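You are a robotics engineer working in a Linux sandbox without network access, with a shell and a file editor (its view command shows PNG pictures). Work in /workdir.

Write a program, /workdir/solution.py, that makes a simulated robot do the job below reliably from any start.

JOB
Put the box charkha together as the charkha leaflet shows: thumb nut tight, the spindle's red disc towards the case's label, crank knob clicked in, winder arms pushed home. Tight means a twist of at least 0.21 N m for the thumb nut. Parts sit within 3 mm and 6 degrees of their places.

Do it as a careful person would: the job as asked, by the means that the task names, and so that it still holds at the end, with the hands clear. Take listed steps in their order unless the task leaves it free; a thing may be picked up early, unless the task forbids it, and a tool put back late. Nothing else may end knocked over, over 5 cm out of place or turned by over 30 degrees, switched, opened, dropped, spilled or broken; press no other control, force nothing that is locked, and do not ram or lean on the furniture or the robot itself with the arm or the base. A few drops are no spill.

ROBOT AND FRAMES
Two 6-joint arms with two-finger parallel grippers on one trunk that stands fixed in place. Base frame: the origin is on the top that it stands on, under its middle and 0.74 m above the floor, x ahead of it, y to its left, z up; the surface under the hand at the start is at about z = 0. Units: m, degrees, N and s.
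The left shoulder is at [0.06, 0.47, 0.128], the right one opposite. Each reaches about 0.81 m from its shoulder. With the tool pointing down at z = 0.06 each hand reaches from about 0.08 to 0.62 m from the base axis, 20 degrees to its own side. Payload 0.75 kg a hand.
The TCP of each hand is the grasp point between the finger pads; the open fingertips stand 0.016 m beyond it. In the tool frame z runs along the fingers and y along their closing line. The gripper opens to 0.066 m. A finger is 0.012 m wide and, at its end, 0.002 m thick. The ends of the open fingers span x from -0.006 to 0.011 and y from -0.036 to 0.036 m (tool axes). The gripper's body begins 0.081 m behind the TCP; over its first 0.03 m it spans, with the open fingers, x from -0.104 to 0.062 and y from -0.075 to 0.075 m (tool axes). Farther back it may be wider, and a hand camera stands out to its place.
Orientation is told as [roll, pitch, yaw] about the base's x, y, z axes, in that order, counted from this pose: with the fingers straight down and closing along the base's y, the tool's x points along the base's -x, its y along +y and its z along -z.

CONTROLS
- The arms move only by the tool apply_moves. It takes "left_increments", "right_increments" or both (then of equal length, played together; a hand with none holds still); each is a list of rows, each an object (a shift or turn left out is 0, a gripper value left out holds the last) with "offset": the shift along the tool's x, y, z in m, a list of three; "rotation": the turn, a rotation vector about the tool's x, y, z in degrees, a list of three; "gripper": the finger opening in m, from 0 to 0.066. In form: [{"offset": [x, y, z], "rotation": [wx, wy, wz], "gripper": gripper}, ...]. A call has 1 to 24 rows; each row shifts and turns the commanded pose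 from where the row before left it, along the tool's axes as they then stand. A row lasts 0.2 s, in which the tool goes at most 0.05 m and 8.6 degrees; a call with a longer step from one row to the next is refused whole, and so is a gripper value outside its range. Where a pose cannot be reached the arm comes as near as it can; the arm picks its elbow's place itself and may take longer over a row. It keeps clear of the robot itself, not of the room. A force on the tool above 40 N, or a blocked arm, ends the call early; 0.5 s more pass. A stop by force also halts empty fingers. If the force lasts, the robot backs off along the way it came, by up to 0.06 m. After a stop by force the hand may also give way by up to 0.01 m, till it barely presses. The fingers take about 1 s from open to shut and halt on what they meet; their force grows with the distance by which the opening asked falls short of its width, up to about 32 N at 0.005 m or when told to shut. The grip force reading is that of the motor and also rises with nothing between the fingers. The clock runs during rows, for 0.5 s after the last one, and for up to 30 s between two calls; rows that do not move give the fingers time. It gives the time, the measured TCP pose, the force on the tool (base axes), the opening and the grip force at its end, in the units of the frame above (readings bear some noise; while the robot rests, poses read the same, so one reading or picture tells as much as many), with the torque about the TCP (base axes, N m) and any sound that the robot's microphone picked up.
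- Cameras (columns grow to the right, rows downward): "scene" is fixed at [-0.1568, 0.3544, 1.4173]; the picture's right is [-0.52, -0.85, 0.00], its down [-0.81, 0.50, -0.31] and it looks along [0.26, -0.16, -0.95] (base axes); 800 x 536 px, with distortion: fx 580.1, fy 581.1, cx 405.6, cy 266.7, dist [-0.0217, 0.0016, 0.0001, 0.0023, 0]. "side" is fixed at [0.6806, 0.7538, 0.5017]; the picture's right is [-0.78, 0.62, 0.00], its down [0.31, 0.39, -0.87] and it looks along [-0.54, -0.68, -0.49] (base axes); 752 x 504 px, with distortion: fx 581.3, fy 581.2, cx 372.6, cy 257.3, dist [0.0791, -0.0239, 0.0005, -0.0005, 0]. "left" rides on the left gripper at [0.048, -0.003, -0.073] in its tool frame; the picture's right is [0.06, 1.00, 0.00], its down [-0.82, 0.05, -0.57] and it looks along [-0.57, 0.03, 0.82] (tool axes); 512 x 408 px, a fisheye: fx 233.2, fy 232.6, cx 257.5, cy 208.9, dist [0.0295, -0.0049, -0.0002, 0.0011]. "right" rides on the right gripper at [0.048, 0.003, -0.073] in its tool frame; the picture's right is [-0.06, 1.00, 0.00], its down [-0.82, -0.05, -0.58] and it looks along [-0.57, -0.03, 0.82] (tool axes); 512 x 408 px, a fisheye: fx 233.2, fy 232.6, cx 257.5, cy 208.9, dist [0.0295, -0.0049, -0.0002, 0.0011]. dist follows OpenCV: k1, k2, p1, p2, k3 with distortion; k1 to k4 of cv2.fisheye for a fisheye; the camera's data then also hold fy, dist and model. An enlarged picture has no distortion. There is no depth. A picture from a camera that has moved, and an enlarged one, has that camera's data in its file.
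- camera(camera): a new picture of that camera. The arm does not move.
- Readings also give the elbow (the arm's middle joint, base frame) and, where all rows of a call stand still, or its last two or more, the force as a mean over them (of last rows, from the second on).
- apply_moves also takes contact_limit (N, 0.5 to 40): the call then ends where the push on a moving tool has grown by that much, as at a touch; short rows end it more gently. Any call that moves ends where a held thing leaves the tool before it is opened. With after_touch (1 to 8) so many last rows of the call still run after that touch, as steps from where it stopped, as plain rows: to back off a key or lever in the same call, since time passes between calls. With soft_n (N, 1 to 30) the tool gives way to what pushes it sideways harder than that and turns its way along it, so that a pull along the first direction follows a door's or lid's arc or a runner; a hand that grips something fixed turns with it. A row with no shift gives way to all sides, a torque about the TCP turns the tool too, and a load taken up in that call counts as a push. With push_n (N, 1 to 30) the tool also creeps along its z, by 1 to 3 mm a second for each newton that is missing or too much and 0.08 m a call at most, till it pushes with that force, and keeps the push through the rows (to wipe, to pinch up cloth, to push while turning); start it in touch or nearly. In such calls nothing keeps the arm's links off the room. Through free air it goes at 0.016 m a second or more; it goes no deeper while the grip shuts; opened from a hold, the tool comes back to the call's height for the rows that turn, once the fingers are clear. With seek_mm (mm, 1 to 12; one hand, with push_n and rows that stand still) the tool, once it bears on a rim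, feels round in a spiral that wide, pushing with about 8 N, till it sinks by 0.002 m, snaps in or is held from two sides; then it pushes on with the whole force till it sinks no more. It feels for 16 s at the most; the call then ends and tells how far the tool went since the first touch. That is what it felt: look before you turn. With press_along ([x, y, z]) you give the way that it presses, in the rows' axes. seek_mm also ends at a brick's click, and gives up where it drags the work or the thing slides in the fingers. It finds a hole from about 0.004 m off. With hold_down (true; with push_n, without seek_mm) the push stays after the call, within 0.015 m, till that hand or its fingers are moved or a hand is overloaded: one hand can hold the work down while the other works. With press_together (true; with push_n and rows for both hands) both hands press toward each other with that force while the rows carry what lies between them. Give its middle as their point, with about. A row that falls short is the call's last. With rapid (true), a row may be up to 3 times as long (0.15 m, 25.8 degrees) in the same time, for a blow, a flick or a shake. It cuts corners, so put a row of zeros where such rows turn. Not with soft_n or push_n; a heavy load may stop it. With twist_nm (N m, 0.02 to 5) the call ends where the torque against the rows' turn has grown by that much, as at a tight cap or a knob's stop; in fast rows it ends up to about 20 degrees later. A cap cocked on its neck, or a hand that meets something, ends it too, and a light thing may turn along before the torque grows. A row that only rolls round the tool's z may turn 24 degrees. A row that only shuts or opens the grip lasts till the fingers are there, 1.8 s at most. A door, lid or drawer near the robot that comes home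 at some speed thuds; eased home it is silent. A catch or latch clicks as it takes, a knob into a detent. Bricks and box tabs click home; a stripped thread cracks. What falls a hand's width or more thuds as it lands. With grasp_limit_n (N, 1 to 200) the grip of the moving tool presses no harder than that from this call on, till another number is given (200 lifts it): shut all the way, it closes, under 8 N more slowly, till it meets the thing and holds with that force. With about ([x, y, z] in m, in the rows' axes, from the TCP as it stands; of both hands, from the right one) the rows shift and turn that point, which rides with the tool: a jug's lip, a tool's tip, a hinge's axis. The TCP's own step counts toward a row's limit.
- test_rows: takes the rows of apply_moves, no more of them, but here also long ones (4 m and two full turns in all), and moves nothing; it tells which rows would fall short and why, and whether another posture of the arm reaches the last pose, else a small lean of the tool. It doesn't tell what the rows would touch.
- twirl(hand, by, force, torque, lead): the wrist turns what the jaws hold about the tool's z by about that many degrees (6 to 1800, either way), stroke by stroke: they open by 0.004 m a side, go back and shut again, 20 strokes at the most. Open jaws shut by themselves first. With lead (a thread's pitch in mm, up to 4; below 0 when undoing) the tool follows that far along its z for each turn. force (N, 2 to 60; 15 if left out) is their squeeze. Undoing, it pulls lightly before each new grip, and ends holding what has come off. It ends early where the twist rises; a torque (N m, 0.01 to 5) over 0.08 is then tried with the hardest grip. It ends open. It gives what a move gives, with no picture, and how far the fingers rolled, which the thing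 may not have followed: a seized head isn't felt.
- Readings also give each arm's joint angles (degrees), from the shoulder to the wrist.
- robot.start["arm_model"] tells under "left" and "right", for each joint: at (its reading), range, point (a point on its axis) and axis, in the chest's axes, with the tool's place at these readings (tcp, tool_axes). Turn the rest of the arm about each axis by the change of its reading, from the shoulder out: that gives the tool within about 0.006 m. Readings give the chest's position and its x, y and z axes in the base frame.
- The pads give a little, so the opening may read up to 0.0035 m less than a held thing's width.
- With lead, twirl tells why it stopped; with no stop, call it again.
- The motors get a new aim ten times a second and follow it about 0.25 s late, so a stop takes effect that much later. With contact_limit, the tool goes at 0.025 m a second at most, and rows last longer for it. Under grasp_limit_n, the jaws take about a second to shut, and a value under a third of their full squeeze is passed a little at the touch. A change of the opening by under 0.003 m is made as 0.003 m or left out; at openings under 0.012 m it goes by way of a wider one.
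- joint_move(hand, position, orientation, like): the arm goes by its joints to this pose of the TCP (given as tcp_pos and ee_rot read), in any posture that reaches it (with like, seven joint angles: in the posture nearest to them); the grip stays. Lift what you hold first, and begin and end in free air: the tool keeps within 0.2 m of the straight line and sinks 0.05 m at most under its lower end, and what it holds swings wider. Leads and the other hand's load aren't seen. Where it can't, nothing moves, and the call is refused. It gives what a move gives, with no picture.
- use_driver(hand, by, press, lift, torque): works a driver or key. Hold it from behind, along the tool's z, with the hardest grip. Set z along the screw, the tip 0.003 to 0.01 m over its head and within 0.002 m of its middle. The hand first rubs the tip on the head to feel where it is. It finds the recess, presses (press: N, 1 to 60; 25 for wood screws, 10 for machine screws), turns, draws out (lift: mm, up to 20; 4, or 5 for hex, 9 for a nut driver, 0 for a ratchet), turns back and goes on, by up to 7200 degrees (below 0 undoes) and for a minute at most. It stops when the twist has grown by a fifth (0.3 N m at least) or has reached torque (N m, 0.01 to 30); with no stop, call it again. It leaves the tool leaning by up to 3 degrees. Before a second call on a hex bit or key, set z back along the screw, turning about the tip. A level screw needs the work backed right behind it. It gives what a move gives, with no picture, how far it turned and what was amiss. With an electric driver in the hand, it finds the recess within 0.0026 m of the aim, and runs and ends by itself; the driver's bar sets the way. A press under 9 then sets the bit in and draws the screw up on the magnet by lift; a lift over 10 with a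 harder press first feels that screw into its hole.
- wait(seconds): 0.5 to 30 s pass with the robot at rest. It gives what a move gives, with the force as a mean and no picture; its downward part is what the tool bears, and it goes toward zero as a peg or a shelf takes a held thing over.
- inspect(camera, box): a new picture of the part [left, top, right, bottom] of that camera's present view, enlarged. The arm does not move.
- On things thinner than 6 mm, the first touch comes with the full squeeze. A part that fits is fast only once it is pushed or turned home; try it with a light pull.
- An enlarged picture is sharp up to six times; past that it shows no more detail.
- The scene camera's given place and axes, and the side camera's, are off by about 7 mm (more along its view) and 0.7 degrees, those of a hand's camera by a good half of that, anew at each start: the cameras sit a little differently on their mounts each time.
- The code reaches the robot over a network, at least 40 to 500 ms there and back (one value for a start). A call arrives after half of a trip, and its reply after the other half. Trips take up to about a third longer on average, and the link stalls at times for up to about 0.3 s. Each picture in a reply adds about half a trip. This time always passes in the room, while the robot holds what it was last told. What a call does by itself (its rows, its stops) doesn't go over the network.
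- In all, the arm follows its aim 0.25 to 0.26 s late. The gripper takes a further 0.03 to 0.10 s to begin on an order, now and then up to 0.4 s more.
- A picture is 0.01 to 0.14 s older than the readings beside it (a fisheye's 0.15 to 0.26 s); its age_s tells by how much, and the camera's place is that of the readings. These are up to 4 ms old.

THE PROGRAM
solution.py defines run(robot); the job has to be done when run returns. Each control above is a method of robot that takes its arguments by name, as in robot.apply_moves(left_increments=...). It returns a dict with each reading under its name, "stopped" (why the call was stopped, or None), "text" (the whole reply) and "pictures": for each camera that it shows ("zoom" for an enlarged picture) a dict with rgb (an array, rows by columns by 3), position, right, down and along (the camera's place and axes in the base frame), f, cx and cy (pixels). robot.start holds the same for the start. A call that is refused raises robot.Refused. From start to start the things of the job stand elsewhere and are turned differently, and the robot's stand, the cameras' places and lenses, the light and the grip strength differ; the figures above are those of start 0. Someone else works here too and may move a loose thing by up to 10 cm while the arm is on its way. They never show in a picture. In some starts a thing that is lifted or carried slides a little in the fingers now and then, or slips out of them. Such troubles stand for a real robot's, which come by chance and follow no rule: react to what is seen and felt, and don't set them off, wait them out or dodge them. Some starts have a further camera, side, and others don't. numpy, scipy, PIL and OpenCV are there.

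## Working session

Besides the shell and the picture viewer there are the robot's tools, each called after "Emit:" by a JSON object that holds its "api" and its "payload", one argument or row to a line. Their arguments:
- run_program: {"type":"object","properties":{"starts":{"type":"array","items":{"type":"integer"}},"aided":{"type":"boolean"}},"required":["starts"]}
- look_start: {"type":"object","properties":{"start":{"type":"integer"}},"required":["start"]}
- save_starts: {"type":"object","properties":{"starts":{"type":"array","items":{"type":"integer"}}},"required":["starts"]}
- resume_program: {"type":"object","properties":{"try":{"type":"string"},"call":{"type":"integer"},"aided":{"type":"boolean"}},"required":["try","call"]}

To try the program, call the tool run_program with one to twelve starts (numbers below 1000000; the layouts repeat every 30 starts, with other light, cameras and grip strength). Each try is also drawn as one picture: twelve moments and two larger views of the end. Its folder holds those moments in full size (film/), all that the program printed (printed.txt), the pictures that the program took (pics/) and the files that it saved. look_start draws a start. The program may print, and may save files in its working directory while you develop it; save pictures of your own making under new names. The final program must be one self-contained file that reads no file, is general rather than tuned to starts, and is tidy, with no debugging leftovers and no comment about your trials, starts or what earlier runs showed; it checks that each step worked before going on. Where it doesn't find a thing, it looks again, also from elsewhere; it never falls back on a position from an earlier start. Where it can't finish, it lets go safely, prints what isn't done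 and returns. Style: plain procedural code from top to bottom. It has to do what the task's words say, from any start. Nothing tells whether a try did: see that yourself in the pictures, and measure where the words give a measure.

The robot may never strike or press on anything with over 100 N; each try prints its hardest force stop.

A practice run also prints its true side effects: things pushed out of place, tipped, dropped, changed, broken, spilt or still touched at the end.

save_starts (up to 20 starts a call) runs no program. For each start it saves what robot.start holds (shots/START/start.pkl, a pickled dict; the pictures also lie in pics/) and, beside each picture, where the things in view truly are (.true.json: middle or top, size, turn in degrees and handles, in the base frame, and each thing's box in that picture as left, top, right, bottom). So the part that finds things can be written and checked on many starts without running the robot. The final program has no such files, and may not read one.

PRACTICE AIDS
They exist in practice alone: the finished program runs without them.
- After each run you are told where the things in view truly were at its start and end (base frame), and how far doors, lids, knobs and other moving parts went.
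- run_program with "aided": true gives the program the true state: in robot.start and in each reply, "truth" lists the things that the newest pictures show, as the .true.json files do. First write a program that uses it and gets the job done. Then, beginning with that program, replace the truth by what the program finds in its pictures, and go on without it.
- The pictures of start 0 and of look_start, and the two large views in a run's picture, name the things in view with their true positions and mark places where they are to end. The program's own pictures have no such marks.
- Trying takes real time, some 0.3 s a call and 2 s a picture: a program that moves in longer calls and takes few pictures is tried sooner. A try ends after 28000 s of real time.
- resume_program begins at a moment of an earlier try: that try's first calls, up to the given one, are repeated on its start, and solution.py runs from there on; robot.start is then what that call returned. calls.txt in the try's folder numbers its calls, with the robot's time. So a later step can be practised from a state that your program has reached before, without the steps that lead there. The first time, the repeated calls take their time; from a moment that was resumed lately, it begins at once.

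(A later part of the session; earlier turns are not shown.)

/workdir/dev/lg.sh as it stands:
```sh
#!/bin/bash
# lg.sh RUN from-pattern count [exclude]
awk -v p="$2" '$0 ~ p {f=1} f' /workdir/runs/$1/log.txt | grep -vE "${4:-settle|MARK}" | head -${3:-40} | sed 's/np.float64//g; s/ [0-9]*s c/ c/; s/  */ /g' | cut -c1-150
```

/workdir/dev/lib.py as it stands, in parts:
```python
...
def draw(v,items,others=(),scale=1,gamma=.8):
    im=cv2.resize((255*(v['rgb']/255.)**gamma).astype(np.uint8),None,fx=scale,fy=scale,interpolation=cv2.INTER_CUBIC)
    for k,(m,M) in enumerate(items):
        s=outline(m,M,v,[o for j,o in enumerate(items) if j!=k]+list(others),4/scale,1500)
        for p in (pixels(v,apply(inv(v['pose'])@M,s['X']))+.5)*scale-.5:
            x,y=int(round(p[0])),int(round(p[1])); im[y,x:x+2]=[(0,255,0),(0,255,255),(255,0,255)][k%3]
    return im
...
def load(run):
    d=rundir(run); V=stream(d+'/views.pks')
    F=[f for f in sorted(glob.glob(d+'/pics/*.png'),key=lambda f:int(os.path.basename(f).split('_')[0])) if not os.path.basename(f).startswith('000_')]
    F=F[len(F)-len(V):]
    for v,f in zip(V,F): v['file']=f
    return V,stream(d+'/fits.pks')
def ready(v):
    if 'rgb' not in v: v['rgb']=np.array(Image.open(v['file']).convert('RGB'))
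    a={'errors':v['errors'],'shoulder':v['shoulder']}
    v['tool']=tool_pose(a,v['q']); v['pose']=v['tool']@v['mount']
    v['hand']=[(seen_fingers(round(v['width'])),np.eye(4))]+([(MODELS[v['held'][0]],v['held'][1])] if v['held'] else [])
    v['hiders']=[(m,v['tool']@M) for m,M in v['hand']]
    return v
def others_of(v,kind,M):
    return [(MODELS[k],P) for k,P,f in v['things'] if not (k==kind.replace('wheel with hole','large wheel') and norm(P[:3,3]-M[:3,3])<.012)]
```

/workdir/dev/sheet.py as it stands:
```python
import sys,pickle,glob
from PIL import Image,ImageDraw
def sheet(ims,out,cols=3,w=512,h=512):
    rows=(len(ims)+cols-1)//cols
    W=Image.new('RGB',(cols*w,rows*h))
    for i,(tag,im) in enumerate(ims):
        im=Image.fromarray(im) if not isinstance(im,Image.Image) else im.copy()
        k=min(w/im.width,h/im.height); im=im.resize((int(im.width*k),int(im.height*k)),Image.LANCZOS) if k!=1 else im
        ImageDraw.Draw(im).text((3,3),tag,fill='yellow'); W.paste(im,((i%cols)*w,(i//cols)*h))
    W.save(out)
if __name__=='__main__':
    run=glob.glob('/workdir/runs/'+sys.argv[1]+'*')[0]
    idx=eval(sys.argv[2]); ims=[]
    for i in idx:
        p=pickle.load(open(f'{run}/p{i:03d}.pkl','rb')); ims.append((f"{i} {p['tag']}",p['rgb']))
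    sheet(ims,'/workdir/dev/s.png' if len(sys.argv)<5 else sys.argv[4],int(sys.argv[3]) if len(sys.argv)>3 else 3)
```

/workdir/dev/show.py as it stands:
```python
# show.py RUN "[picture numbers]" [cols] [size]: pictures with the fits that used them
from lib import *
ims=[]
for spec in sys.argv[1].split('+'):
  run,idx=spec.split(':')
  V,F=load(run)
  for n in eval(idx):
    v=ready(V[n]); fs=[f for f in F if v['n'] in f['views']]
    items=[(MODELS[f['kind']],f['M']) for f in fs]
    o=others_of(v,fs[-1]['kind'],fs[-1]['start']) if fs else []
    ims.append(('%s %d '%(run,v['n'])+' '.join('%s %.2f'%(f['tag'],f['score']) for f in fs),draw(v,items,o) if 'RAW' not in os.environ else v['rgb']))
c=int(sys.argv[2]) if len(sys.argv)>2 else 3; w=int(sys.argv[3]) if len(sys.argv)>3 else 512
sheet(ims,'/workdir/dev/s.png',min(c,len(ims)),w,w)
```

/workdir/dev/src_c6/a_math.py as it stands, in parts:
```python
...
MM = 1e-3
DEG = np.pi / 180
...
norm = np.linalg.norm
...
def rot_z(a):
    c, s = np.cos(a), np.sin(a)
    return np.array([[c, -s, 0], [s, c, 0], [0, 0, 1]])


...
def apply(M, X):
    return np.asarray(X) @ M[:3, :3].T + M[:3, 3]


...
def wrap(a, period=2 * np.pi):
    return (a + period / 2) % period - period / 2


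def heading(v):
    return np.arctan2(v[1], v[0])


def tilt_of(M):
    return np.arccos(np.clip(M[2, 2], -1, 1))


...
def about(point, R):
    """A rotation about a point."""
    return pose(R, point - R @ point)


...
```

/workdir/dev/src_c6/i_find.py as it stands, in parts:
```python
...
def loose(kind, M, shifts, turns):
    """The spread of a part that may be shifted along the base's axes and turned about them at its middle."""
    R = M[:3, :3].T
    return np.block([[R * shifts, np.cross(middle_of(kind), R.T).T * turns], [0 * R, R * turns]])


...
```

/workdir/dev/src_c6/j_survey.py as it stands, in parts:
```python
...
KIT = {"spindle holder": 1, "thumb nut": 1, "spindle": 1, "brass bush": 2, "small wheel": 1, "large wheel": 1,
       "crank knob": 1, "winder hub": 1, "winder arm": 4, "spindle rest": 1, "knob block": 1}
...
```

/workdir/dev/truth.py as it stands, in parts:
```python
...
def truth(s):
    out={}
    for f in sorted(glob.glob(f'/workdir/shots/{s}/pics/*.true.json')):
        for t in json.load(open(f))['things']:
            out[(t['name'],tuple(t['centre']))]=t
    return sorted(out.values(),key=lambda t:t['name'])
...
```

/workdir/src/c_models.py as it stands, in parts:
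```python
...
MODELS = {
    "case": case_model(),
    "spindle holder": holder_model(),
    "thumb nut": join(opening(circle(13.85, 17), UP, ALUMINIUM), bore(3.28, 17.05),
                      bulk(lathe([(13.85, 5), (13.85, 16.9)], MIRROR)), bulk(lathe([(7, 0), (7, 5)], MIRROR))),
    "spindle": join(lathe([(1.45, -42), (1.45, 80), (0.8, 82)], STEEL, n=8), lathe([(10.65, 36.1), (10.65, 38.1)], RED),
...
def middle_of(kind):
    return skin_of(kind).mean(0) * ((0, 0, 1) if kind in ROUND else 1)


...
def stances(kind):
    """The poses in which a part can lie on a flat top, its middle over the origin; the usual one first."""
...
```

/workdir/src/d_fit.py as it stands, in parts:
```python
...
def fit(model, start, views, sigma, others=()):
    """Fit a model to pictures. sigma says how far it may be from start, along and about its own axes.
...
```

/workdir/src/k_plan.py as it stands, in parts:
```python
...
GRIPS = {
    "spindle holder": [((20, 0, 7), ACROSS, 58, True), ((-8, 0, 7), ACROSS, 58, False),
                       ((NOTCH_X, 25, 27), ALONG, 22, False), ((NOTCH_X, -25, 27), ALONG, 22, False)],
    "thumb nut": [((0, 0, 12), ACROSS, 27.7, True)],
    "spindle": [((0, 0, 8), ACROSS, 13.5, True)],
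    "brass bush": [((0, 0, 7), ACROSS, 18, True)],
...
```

View /workdir/dev/s.png

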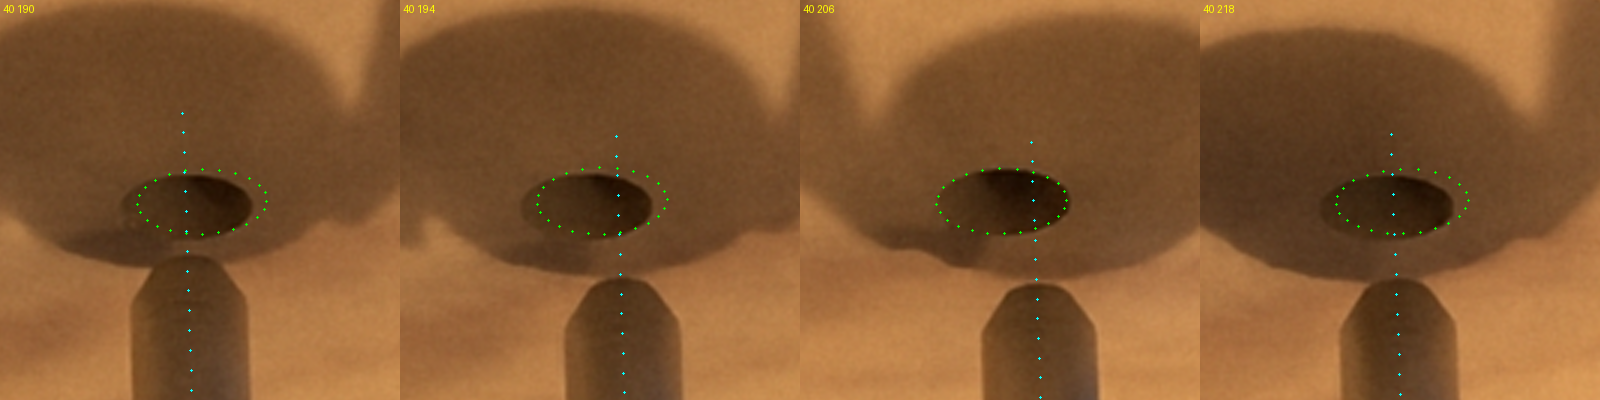

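```bash
cd /workdir; dev/lg.sh 026_start44 "plan winder hub" 200 "MARK|case |change|settle|part winder hub|at grasp" | tail -n +8 | head -90
```

```text
[p173 c583] grip winder hub 0.85 [ 0.02 -0.03 0.02] [-0.01 -0.01 -0.03] w 48.30
[p173 c584] slip on 6.72 [ 0.01 -0.38 10.88] [ 0.7 -1.3 1.4]
[p173 c585] home -1.41 [ 0.29 -0.34 -1.41] [0.2 0. 7.1]
[p175 c590] SEATED winder hub 0.90 [-0.72 -0.33 -1.43] [-0.02 -0.4 -0.02]
[p175 c590] plan winder arm 0.20 left goal width 12.20 depth 0.15 least 3.00 tilt 0.00
[p176 c593] look winder arm [(0.96), (0.57)] [ 0.34 0.59 -1.26] [-0.03 -0.21 0.14]
[p177 c599] grip winder arm 0.83 [0.05 0.66 0.29] [-0.28 -0.2 0.33] w 10.80
[p179 c603] grip winder arm 0.71 [ 0. 0.01 -0.04] [ 0.12 -0.01 -0.09] w 10.80
[p182 c612] grip winder arm 0.67 [-0.02 -0. 0.1 ] [-0.04 -0.03 -0.11] w 10.80
[p183 c614] slip on 7.25 [-0.67 10.04 0.04] [-1.7 2.8 -0.3]
[p183 c615] home -1.76 [-0.1 -1.76 -0.17] [-1.7 5.1 0.5]
[p185 c618] grip winder arm 0.69 [-0.02 0. 0.11] [-0.04 0. -0.02] w 10.80
[p186 c619] left -0.07
[p186 c619] swing 0.14
[p189 c625] part winder arm 0.66 [-0.21 0.86 -0.41] [-0.41 0.04 -0.01]
[p189 c625] SEATED winder arm 0.66 [ 0.86 0. -0.42] [ 0.04 0.41 -0.23]
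[p189 c625] plan winder arm 0.17 left goal width 12.20 depth 0.15 least 3.00 tilt 0.00
[p190 c629] look winder arm [(0.93), (0.47)] [ 1.15 2.24 -1.4 ] [-0.08 0.03 0.05]
[p191 c635] grip winder arm 0.84 [-0.04 0.4 0.1 ] [-0.01 -0.2 0.13] w 10.80
[p193 c640] grip winder arm 0.74 [ 0.04 -0. -0.1 ] [-0.27 0.01 -0.15] w 10.80
[p196 c649] grip winder arm 0.72 [ 0.02 0. -0.03] [-0.02 0.02 -0.07] w 10.80
[p197 c651] slip on 7.42 [-9.88 -0.4 -0.29] [-2.5 2.5 -0.9]
[p197 c652] home -1.65 [ 1.67 -0.75 0.35] [-4.1 3.5 0.6]
[p199 c655] grip winder arm 0.68 [-0.11 0.01 0.26] [-0.03 -0. -0.06] w 10.80
[p200 c656] left -0.07
[p200 c656] swing 1.45
[p203 c662] part winder arm 0.73 [-0.44 -0.28 -0.44] [-0.03 -1. 0.2 ]
[p203 c662] SEATED winder arm 0.73 [ 0.45 -0. -0.43] [ 0.06 1. -0.09]
[p203 c662] plan winder arm 0.18 left goal width 12.20 depth 0.15 least 3.00 tilt 0.00
[p204 c665] look winder arm [(0.66), (0.79)] [ 1.25 1.32 -0.95] [ -0.14 -0.12 -179.75]
[p204 c665] TROUBLE the winder arm is turned
[p204 c671] plan winder arm 0.23 left goal width 12.20 depth 0.15 least 3.00 tilt 0.00
[p205 c674] look winder arm [(0.68), (0.6)] [1.01 1.41 1.59] [-0. 0. 0.14]
[p206 c681] grip winder arm 0.63 [ 0.04 -0.05 3.96] [0.07 3.46 0.01] w 10.80
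[p208 c686] grip winder arm 0.45 [ 1.73 -0.07 2.11] [ 0.11 -11.37 -0.07] w 10.80
[p211 c691] grip winder arm 0.61 [-0.92 0.02 -2.27] [-0.41 0.37 0.24] w 10.80
[p214 c698] grip winder arm 0.56 [ 0.03 -0.06 -0.1 ] [-0. 0.02 0. ] w 10.80
[p217 c703] grip winder arm 0.55 [-0.04 -0.01 -0.27] [-0. 0.03 0.05] w 10.80
[p218 c705] slip on 3.14 [14.14 1.16 1.78] [ 5.6 -4.4 0.9]
[p220 c711] grip winder arm 0.61 [ 0.66 -0.02 -0.18] [0.1 0.27 0.09] w 10.80
[p223 c720] grip winder arm 0.57 [-0.02 -0. -0.11] [ 0. 0.02 -0.05] w 10.80
[p224 c722] slip on 3.28 [13.95 2.04 1.71] [ 6.2 -4.2 1.6]
[p226 c728] grip winder arm 0.62 [-0.09 -0.04 -0.19] [0. 0.23 0.08] w 10.80
[p229 c736] grip winder arm 0.59 [-0.04 0.02 -0.04] [ 0. 0.02 -0.03] w 10.80
[p230 c738] slip on 4.80 [12.47 0.93 -1.02] [ 5.2 -3.2 0.2]
[p230 c739] home 8.70 [8.21 7.17 2.71] [10. -3.6 1.3]
[p232 c742] grip winder arm 0.55 [-0. 0.01 0.07] [ 0.02 0.03 -0.36] w 10.80
[p233 c743] left 11.87
[p233 c744] home 10.40 [8.45 8.89 1.47] [ 9.8 -1.2 0.2]
[p235 c747] grip winder arm 0.52 [-0.07 0.13 -0.12] [-0.01 0.03 0. ] w 10.80
[p236 c748] left 12.32
[p236 c749] home 11.66 [8.38 9.66 0.46] [ 9.9 1.6 -0.4]
[p238 c752] grip winder arm 0.54 [ 0.1 -0.1 0.08] [-0. 0.03 0.27] w 10.80
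[p239 c753] left 13.87
[p242 c759] part winder arm 0.17 [-2.85 -1.75 -0.25] [ 0.11 0.09 -0.06]
[p242 c759] part winder arm 0.12 [ 0.34 -1.73 -0.09] [ 0.06 0.09 -3.29]
[p242 c759] part winder arm 0.10 [-1.37 -3.88 -0.5 ] [ 0.29 0.14 -4.23]
[p242 c759] part winder arm 0.09 [-2.4 1.95 0.07] [-0.3 -0.28 4.39]
[p242 c759] part winder arm 0.06 [-2.49 1.64 -0.02] [-0.7 -0.46 4.19]
[p242 c759] SEATED winder arm 0.17 [-3.35 0.04 -0.21] [ 0.14 0.01 -0.06]
[p248 c773] part winder arm 0.09 [-0.07 -0.19 -0.04] [-0.05 -0.05 -0.1 ]
[p248 c773] part winder arm 0.11 [-1.57 -0.36 -0.26] [ 0.06 0.12 -0.36]
[p248 c773] part winder arm 0.11 [-1.3 0.44 -0.22] [-0.24 -0.25 -1.17]
[p248 c773] part winder arm 0.10 [ 0.95 -0.29 0.12] [-0.6 -0.04 2.96]
[p248 c773] part winder arm 0.12 [2.4 2.65 0.29] [-0.27 0.18 -2.44]
[p248 c773] SEATED winder arm 0.09 [-0.16 -0.12 -0.03] [-0.07 -0.02 -0.1 ]
[p252 c779] part winder arm 0.10 [-1.28 1.47 -0.17] [-0.01 -0.03 -0.03]
[p252 c779] part winder arm 0.09 [-5.9 -0.14 -0.28] [-0.34 -0.65 3.4 ]
[p252 c779] part winder arm 0.08 [-0.56 1.77 -0.33] [ 0.08 -0.24 -1.17]
[p252 c779] part winder arm 0.12 [1.81 1.14 0.01] [-0. -0.32 -3.09]
[p252 c779] part winder arm 0.15 [1.98 6.1 0.16] [-0.58 0.44 -0.67]
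[p252 c779] SEATED winder arm 0.15 [23.92 4.11 0.14] [-0.26 0.69 -0.67]
[p256 c785] part winder arm 0.06 [-1.21 -0.6 -0.16] [ 0.05 -0.16 0.3 ]
[p256 c785] part winder arm 0.07 [-3.68 0.17 -0.15] [-0.15 -0.12 0.36]
[p256 c785] part winder arm 0.05 [-2.59 1.11 0.15] [-0.2 0.19 -0.79]
[p256 c785] part winder arm 0.06 [-0.56 1.28 0.3 ] [ 0.01 0.77 -3.04]
[p256 c785] part winder arm 0.08 [-1.48 0.4 -0.03] [-0.06 -0.51 0.61]
[p256 c785] SEATED winder arm 0.06 [-1.35 0.13 -0.15] [-0.05 -0.17 0.3 ]
[p256 c785] TROUBLE the winder arm does not sit where it should
[p258 c789] found winder arm 0.82 [0.42 0.14 0.03] 159.94
[p258 c789] plan winder arm 1.80 left [0.46 0.19 0.04] width 12.20 depth 0.00 least 3.00 tilt 17.44
[p259 c792] look winder arm [(0.56), (0.54)] [ 5.31 -2.52 -0.09] [-0.02 0.01 2.5 ]
[p259 c798] TROUBLE the fingers miss the winder arm
[p259 c798] plan winder arm 1.94 left [0.46 0.13 0.04] width 12.20 depth 0.30 least 3.00 tilt 24.93
[p260 c801] look winder arm [(0.54), (0.49)] [ 2.54 -1.11 -0.35] [-0.01 0.01 1.41]
[p261 c808] grip winder arm 0.84 [-0.58 0.19 4.68] [ 0.07 20.99 -0.04] w 10.80
[p261 c808] TROUBLE the winder arm sits badly in the fingers
[p262 c812] grip winder arm 0.81 [-0.21 0.05 0.4 ] [ 0.01 -0.04 -0.06] w 10.80
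[p262 c814] set down [-0.04 -0.08 0.43]
[p263 c818] look winder arm [(0.52), (0.38)] [ 0.78 -0.8 -0.19] [ 0.01 0. -1.28]
```

```bash
cd /workdir/dev; python3 show.py "026_start44:[203,204,205,207,213,232,256,257]" 4 480
```

```text
(no output)
```

View /workdir/dev/s.png

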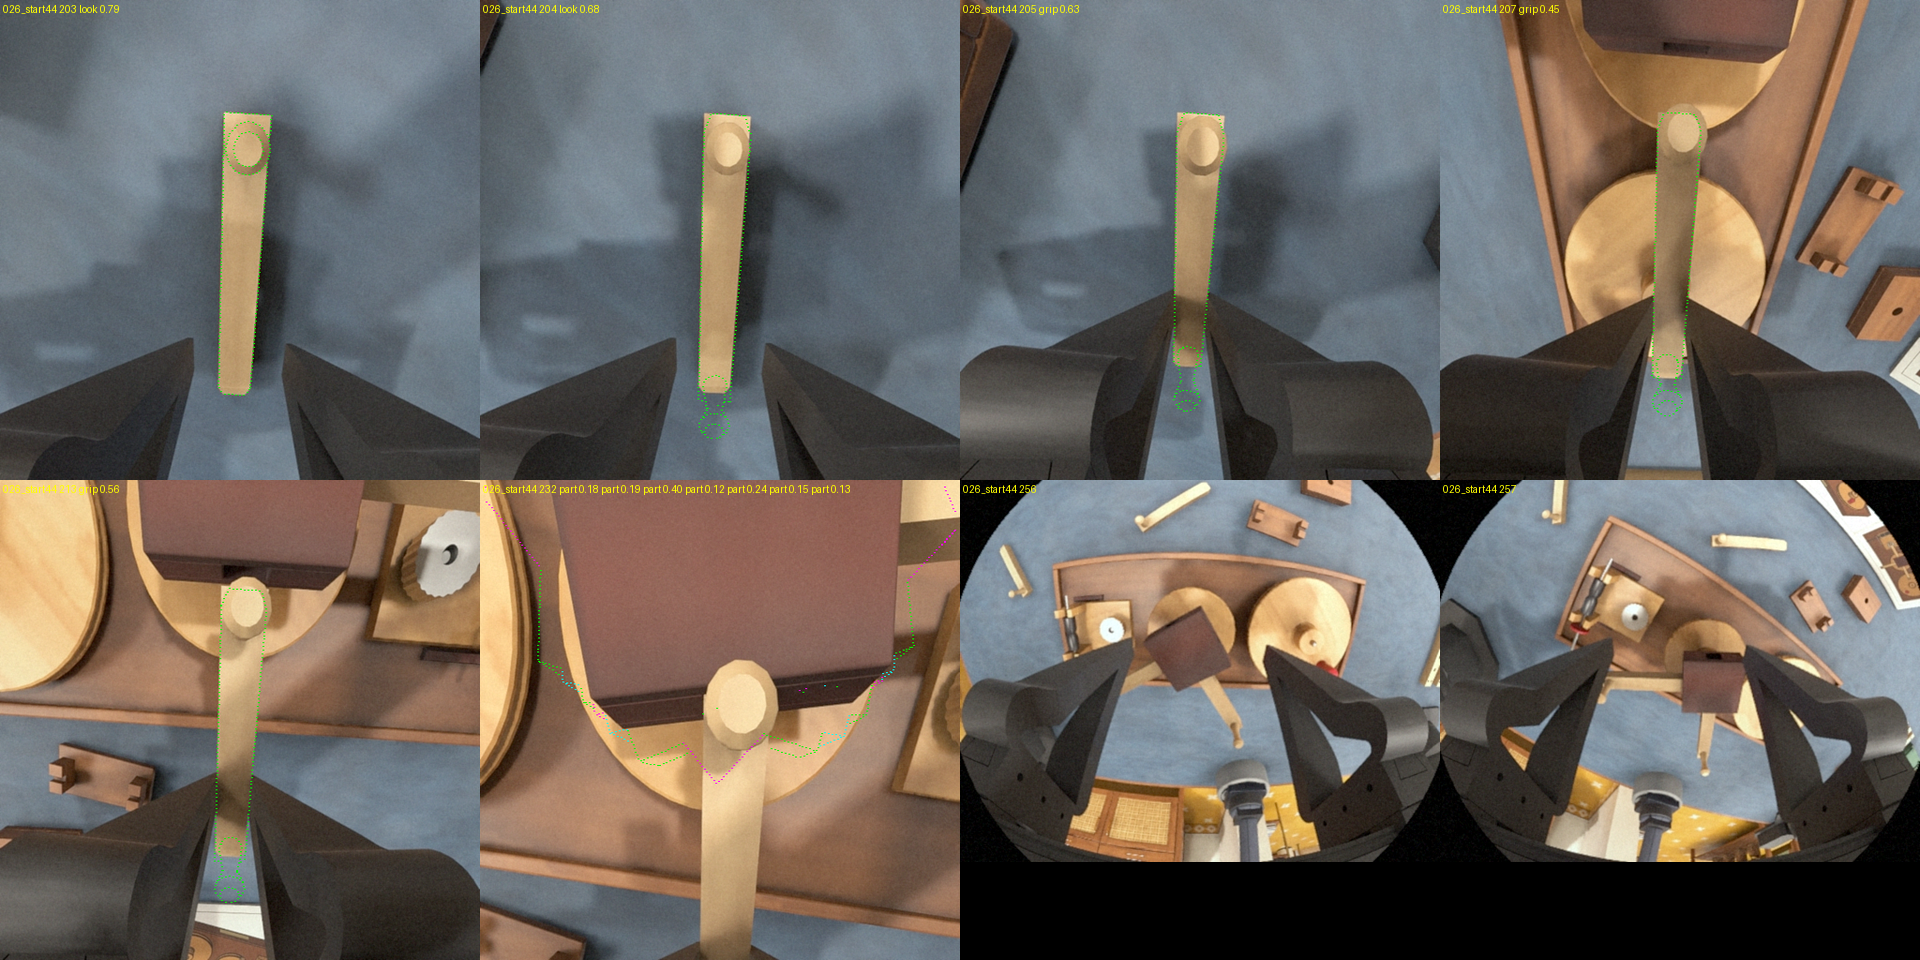

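```bash
cd /workdir/dev; cat truth.py | head -30; cat > t_flip.py <<'E'
from lib import *
for d in sorted(glob.glob('/workdir/runs/%s*'%sys.argv[1])):
    s=int(d.split('start')[1]); ck=min(glob.glob(d+'/ck_*.pkl'),key=lambda f:int(f.split('ck_')[1][:-4]))
    A,T=pickle.load(open(ck,'rb')); out=[]
    for t in truth(s%30):
        if t['name'] not in KIT: continue
        c=[(norm(apply(x['pose'],middle_of(x['kind']))[:2]-t['centre'][:2]),k) for k,x in enumerate(T) if x['kind']==t['name']]
        if not c or min(c)[0]>0.025: out.append('MISS '+t['name']); continue
        x=T[min(c)[1]]
        if t['name'] in('winder arm','spindle holder'):
            e=wrap(heading(x['pose'][:,0])-t['yaw']*DEG)/DEG
            if abs(e)>8: out.append('%s %.0f'%(t['name'],e))
    print(s,out)
for k in KIT:
    if k in GRIPS: print(k,[(round(tilt_of(M)/DEG),round(apply(M,middle_of(k))[2]/MM)) for M in stances(k)],middle_of(k)/MM)
E
python3 t_flip.py 026; grep -h "look winder arm" ../runs/026*/log.txt | sed 's/np.float64//g' | grep -o "\[(.*)\]" | tr -d '[]()' | awk -F, '{printf "%s/%s ",$1,$2}'
```

```text
import json,pickle,glob,numpy as np
def truth(s):
    out={}
    for f in sorted(glob.glob(f'/workdir/shots/{s}/pics/*.true.json')):
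        for t in json.load(open(f))['things']:
            out[(t['name'],tuple(t['centre']))]=t
    return sorted(out.values(),key=lambda t:t['name'])
def start(s): return pickle.load(open(f'/workdir/shots/{s}/start.pkl','rb'))
40 []
41 []
42 []
43 []
44 ['winder arm -180', 'winder arm -179']
45 []
46 []
47 ['MISS winder arm']
48 []
49 []
50 []
51 []
spindle holder [(0, 13), (147, 24), (90, 29), (90, 29), (92, 30)] [-7.6  -0.04 12.78]
thumb nut [(0, 10), (180, 7), (36, 12), (90, 14)] [ 0.    0.   10.05]
spindle [(86, 9), (0, 55), (180, 69)] [ 0.    0.   12.76]
brass bush [(0, 5), (180, 7), (90, 9)] [0.   0.   5.39]
small wheel [(0, 20), (180, 20), (90, 44)] [ 0.    0.   19.82]
large wheel [(0, 7), (180, 25), (90, 66)] [0.   0.   7.33]
crank knob [(86, 9), (180, 17), (0, 24)] [ 0.    0.   23.86]
winder hub [(0, 26), (180, 16), (90, 25), (90, 25), (90, 25), (90, 25), (64, 25), (64, 25), (64, 25), (64, 25), (45, 29), (45, 29), (45, 29), (45, 29)] [ 0.    0.   26.03]
winder arm [(0, 9), (90, 6), (90, 6), (160, 19), (90, 38), (90, 50)] [6.18 0.03 8.7 ]
0.99/ 0.5 0.97/ 0.52 0.96/ 0.5 0.95/ 0.71 0.99/ 0.72 0.95/ 0.5 0.94/ 0.59 0.95/ 0.53 0.91/ 0.46 0.92/ 0.49 0.96/ 0.49 0.69/ 0.34 0.88/ 0.6 0.94/ 0.46 0.94/ 0.53 0.95/ 0.46 0.59/ 0.51 0.98/ 0.67 0.61/ 0.5 0.99/ 0.47 0.99/ 0.43 0.94/ 0.68 0.97/ 0.61 0.92/ 0.46 0.95/ 0.47 0.96/ 0.57 0.93/ 0.47 0.66/ 0.79 0.68/ 0.6 0.56/ 0.54 0.54/ 0.49 0.52/ 0.38 0.51/ 0.43 0.48/ 0.3 0.96/ 0.52 0.97/ 0.52 0.96/ 0.47 0.88/ 0.5 0.95/ 0.47 0.94/ 0.41 0.98/ 0.63 0.92/ 0.55 0.93/ 0.41 0.88/ 0.66 0.86/ 0.58 0.92/ 0.5 0.98/ 0.51 0.88/ 0.54 0.87/ 0.55 0.94/ 0.5 0.98/ 0.63 0.83/ 0.54 0.76/ 0.44 0.94/ 0.5 0.96/ 0.56 0.86/ 0.46 0.96/ 0.6 0.94/ 0.52 0.98/ 0.5 0.92/ 0.63 0.94/ 0.52 0.96/ 0.6 0.97/ 0.55 0.9/ 0.47 0.93/ 0.47 0.97/ 0.58 0.8/ 0.41 0.9/ 0.49 0.92/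 0.5 0.97/ 0.54 0.98/ 0.57 
```

```bash
cd /workdir/dev; cat > t_look.py <<'E'
from lib import *
def end_for_end(kind, M):
    return about(apply(M, middle_of(kind)) if kind == "crank knob" else M[:3, 3], rot_z(np.pi)) @ M
ims=[]
for d in sorted(glob.glob('/workdir/runs/026*')):
    run=os.path.basename(d); V,F=load(run)
    for f in F:
        if f['tag']=='look' and f['score']<0.8 and f['kind'] in ('winder arm','spindle holder','crank knob','spindle') and tilt_of(f['start'])<100*DEG:
            v=ready(V[f['views'][0]]); kind=f['kind']; o=others_of(v,kind,f['start'])
            def go(M,k=1): return fit(MODELS[kind],M,[v],loose(kind,M,np.array([3,3,1.5])*MM*k,np.array([.3,.3,3])*DEG),o)[:2]
            A,a=go(f['start']); B,b=go(end_for_end(kind,A)); A2,a2=go(A,.5); B2,b2=go(B,.5)
            print(run[-2:],v['n'],kind,'%.2f | %.2f %.2f  %.2f %.2f'%(f['score'],a,a2,b,b2))
            if max(a2,b2)<0.72 and f['score']>0.4: ims.append(('%s %d'%(run,v['n']),draw(v,[(MODELS[kind],A2 if a2>b2 else B2)],o)))
sheet(ims[:8],'s.png',4,450,450)
E
python3 t_look.py
```

```text
40 287 crank knob 0.79 | 0.79 0.77  0.24 0.26
41 28 spindle holder 0.04 | 0.04 0.05  0.06 0.05
41 107 crank knob 0.77 | 0.73 0.74  0.27 0.25
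41 206 winder arm 0.69 | 0.69 0.69  0.63 0.63
42 28 spindle holder 0.76 | 0.76 0.76  0.30 0.30
42 53 spindle 0.77 | 0.78 0.77  0.52 0.52
42 109 crank knob 0.04 | 0.05 0.05  0.10 0.09
42 150 winder arm 0.59 | 0.59 0.60  0.71 0.72
42 181 winder arm 0.61 | 0.61 0.61  0.74 0.75
43 28 spindle holder 0.80 | 0.80 0.80  0.30 0.30
44 28 spindle holder 0.79 | 0.79 0.78  0.36 0.36
44 112 crank knob 0.78 | 0.71 0.74  0.17 0.18
44 115 crank knob 0.79 | 0.79 0.80  0.18 0.17
44 203 winder arm 0.79 | 0.66 0.67  0.89 0.89
44 204 winder arm 0.68 | 0.68 0.68  0.94 0.94
45 53 spindle 0.72 | 0.73 0.74  0.50 0.50
46 28 spindle holder 0.79 | 0.79 0.79  0.31 0.31
46 123 crank knob 0.77 | 0.76 0.76  0.26 0.26
47 32 spindle holder 0.80 | 0.80 0.80  0.29 0.29
48 176 winder arm 0.76 | 0.76 0.80  0.69 0.70
49 53 spindle 0.76 | 0.75 0.76  0.49 0.50
49 104 crank knob 0.70 | 0.70 0.70  0.29 0.31
50 28 spindle holder 0.80 | 0.80 0.79  0.31 0.31
50 53 spindle 0.76 | 0.75 0.75  0.50 0.50
50 114 crank knob 0.77 | 0.77 0.77  0.20 0.22
50 184 winder arm 0.80 | 0.80 0.79  0.53 0.53
51 53 spindle 0.75 | 0.74 0.73  0.48 0.47
51 114 crank knob 0.79 | 0.79 0.81  0.22 0.21
51 124 crank knob 0.78 | 0.78 0.78  0.24 0.23
51 129 crank knob 0.78 | 0.79 0.79  0.22 0.23
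```

View /workdir/dev/s.png

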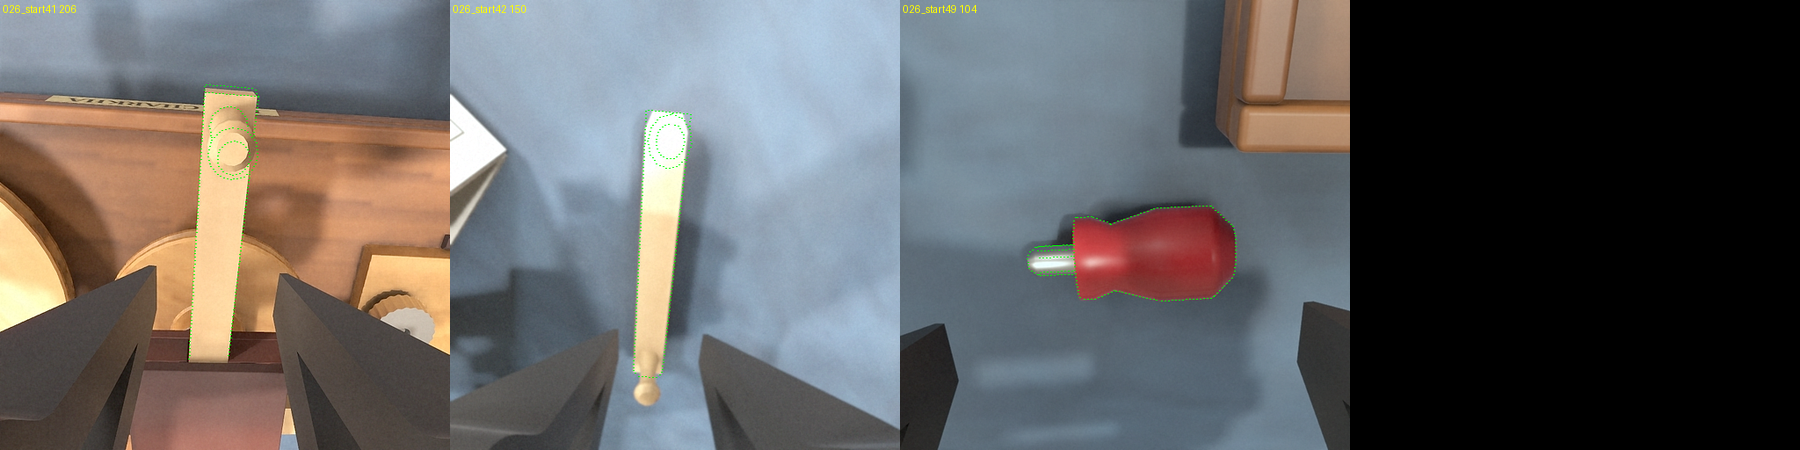

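```bash
cd /workdir && ls && wc -l src/* && cat build.sh && ls dev
```

```text
build.sh
dev
pics
runs
shots
solution.py
src
start0
   100 src/a_math.py
    90 src/b_solids.py
   132 src/c_models.py
   216 src/d_fit.py
   210 src/e_arm.py
   136 src/f_clear.py
    64 src/g_look.py
    54 src/h_calib.py
   205 src/i_find.py
   138 src/j_survey.py
   226 src/k_plan.py
   213 src/l_handle.py
   352 src/m_fitting.py
   157 src/n_steps.py
  2293 total
#!/bin/bash
# build.sh [dev script]: concatenates src into solution.py; "final" strips the debug lines
cd /workdir
if [ "$1" == final ]; then cat src/*.py | grep -v '#DBG' > solution.py
else cat src/*.py dev/hooks.py ${1:+dev/$1.py} > solution.py; fi
python3 -c "import ast;ast.parse(open('solution.py').read())" && wc -l solution.py
__pycache__
bundle.pkl
bundle.py
cal13.pkl
casefits.pkl
casefits2.pkl
core.py
d_case.py
d_case2.py
d_fing.py
d_fing2.py
d_parts.py
dimlib.py
dims.py
drv.py
e1.py
e7a.py
ed.py
em.py
em2.py
em3.py
fr1.py
fr2.py
fr3.py
fr4.py
hooks.py
kin.py
lay.py
lg.sh
lib.py
m0.png
m1.png
m2.png
o1.txt
o2.txt
rep.py
s.png
s1.png
sheet.py
show.py
src_c4
src_c5
src_c6
t.py
t2.py
t_arm.py
t_bias.py
t_cal.py
t_cmd.py
t_col.py
t_d1.py
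t_find.py
t_flip.py
t_hole.py
t_look.py
t_plan.py
t_re.py
t_refit.py
t_s.py
t_sep.py
t_shape.py
t_surv.py
t_w.py
t_w2.py
t_w3.py
tri.py
truth.py
undefined.py
v1.py
v2.py
vis.py
x_a.py
x_b.py
x_c.py
x_dims.py
x_full.py
x_probe.py
x_survey.py
```

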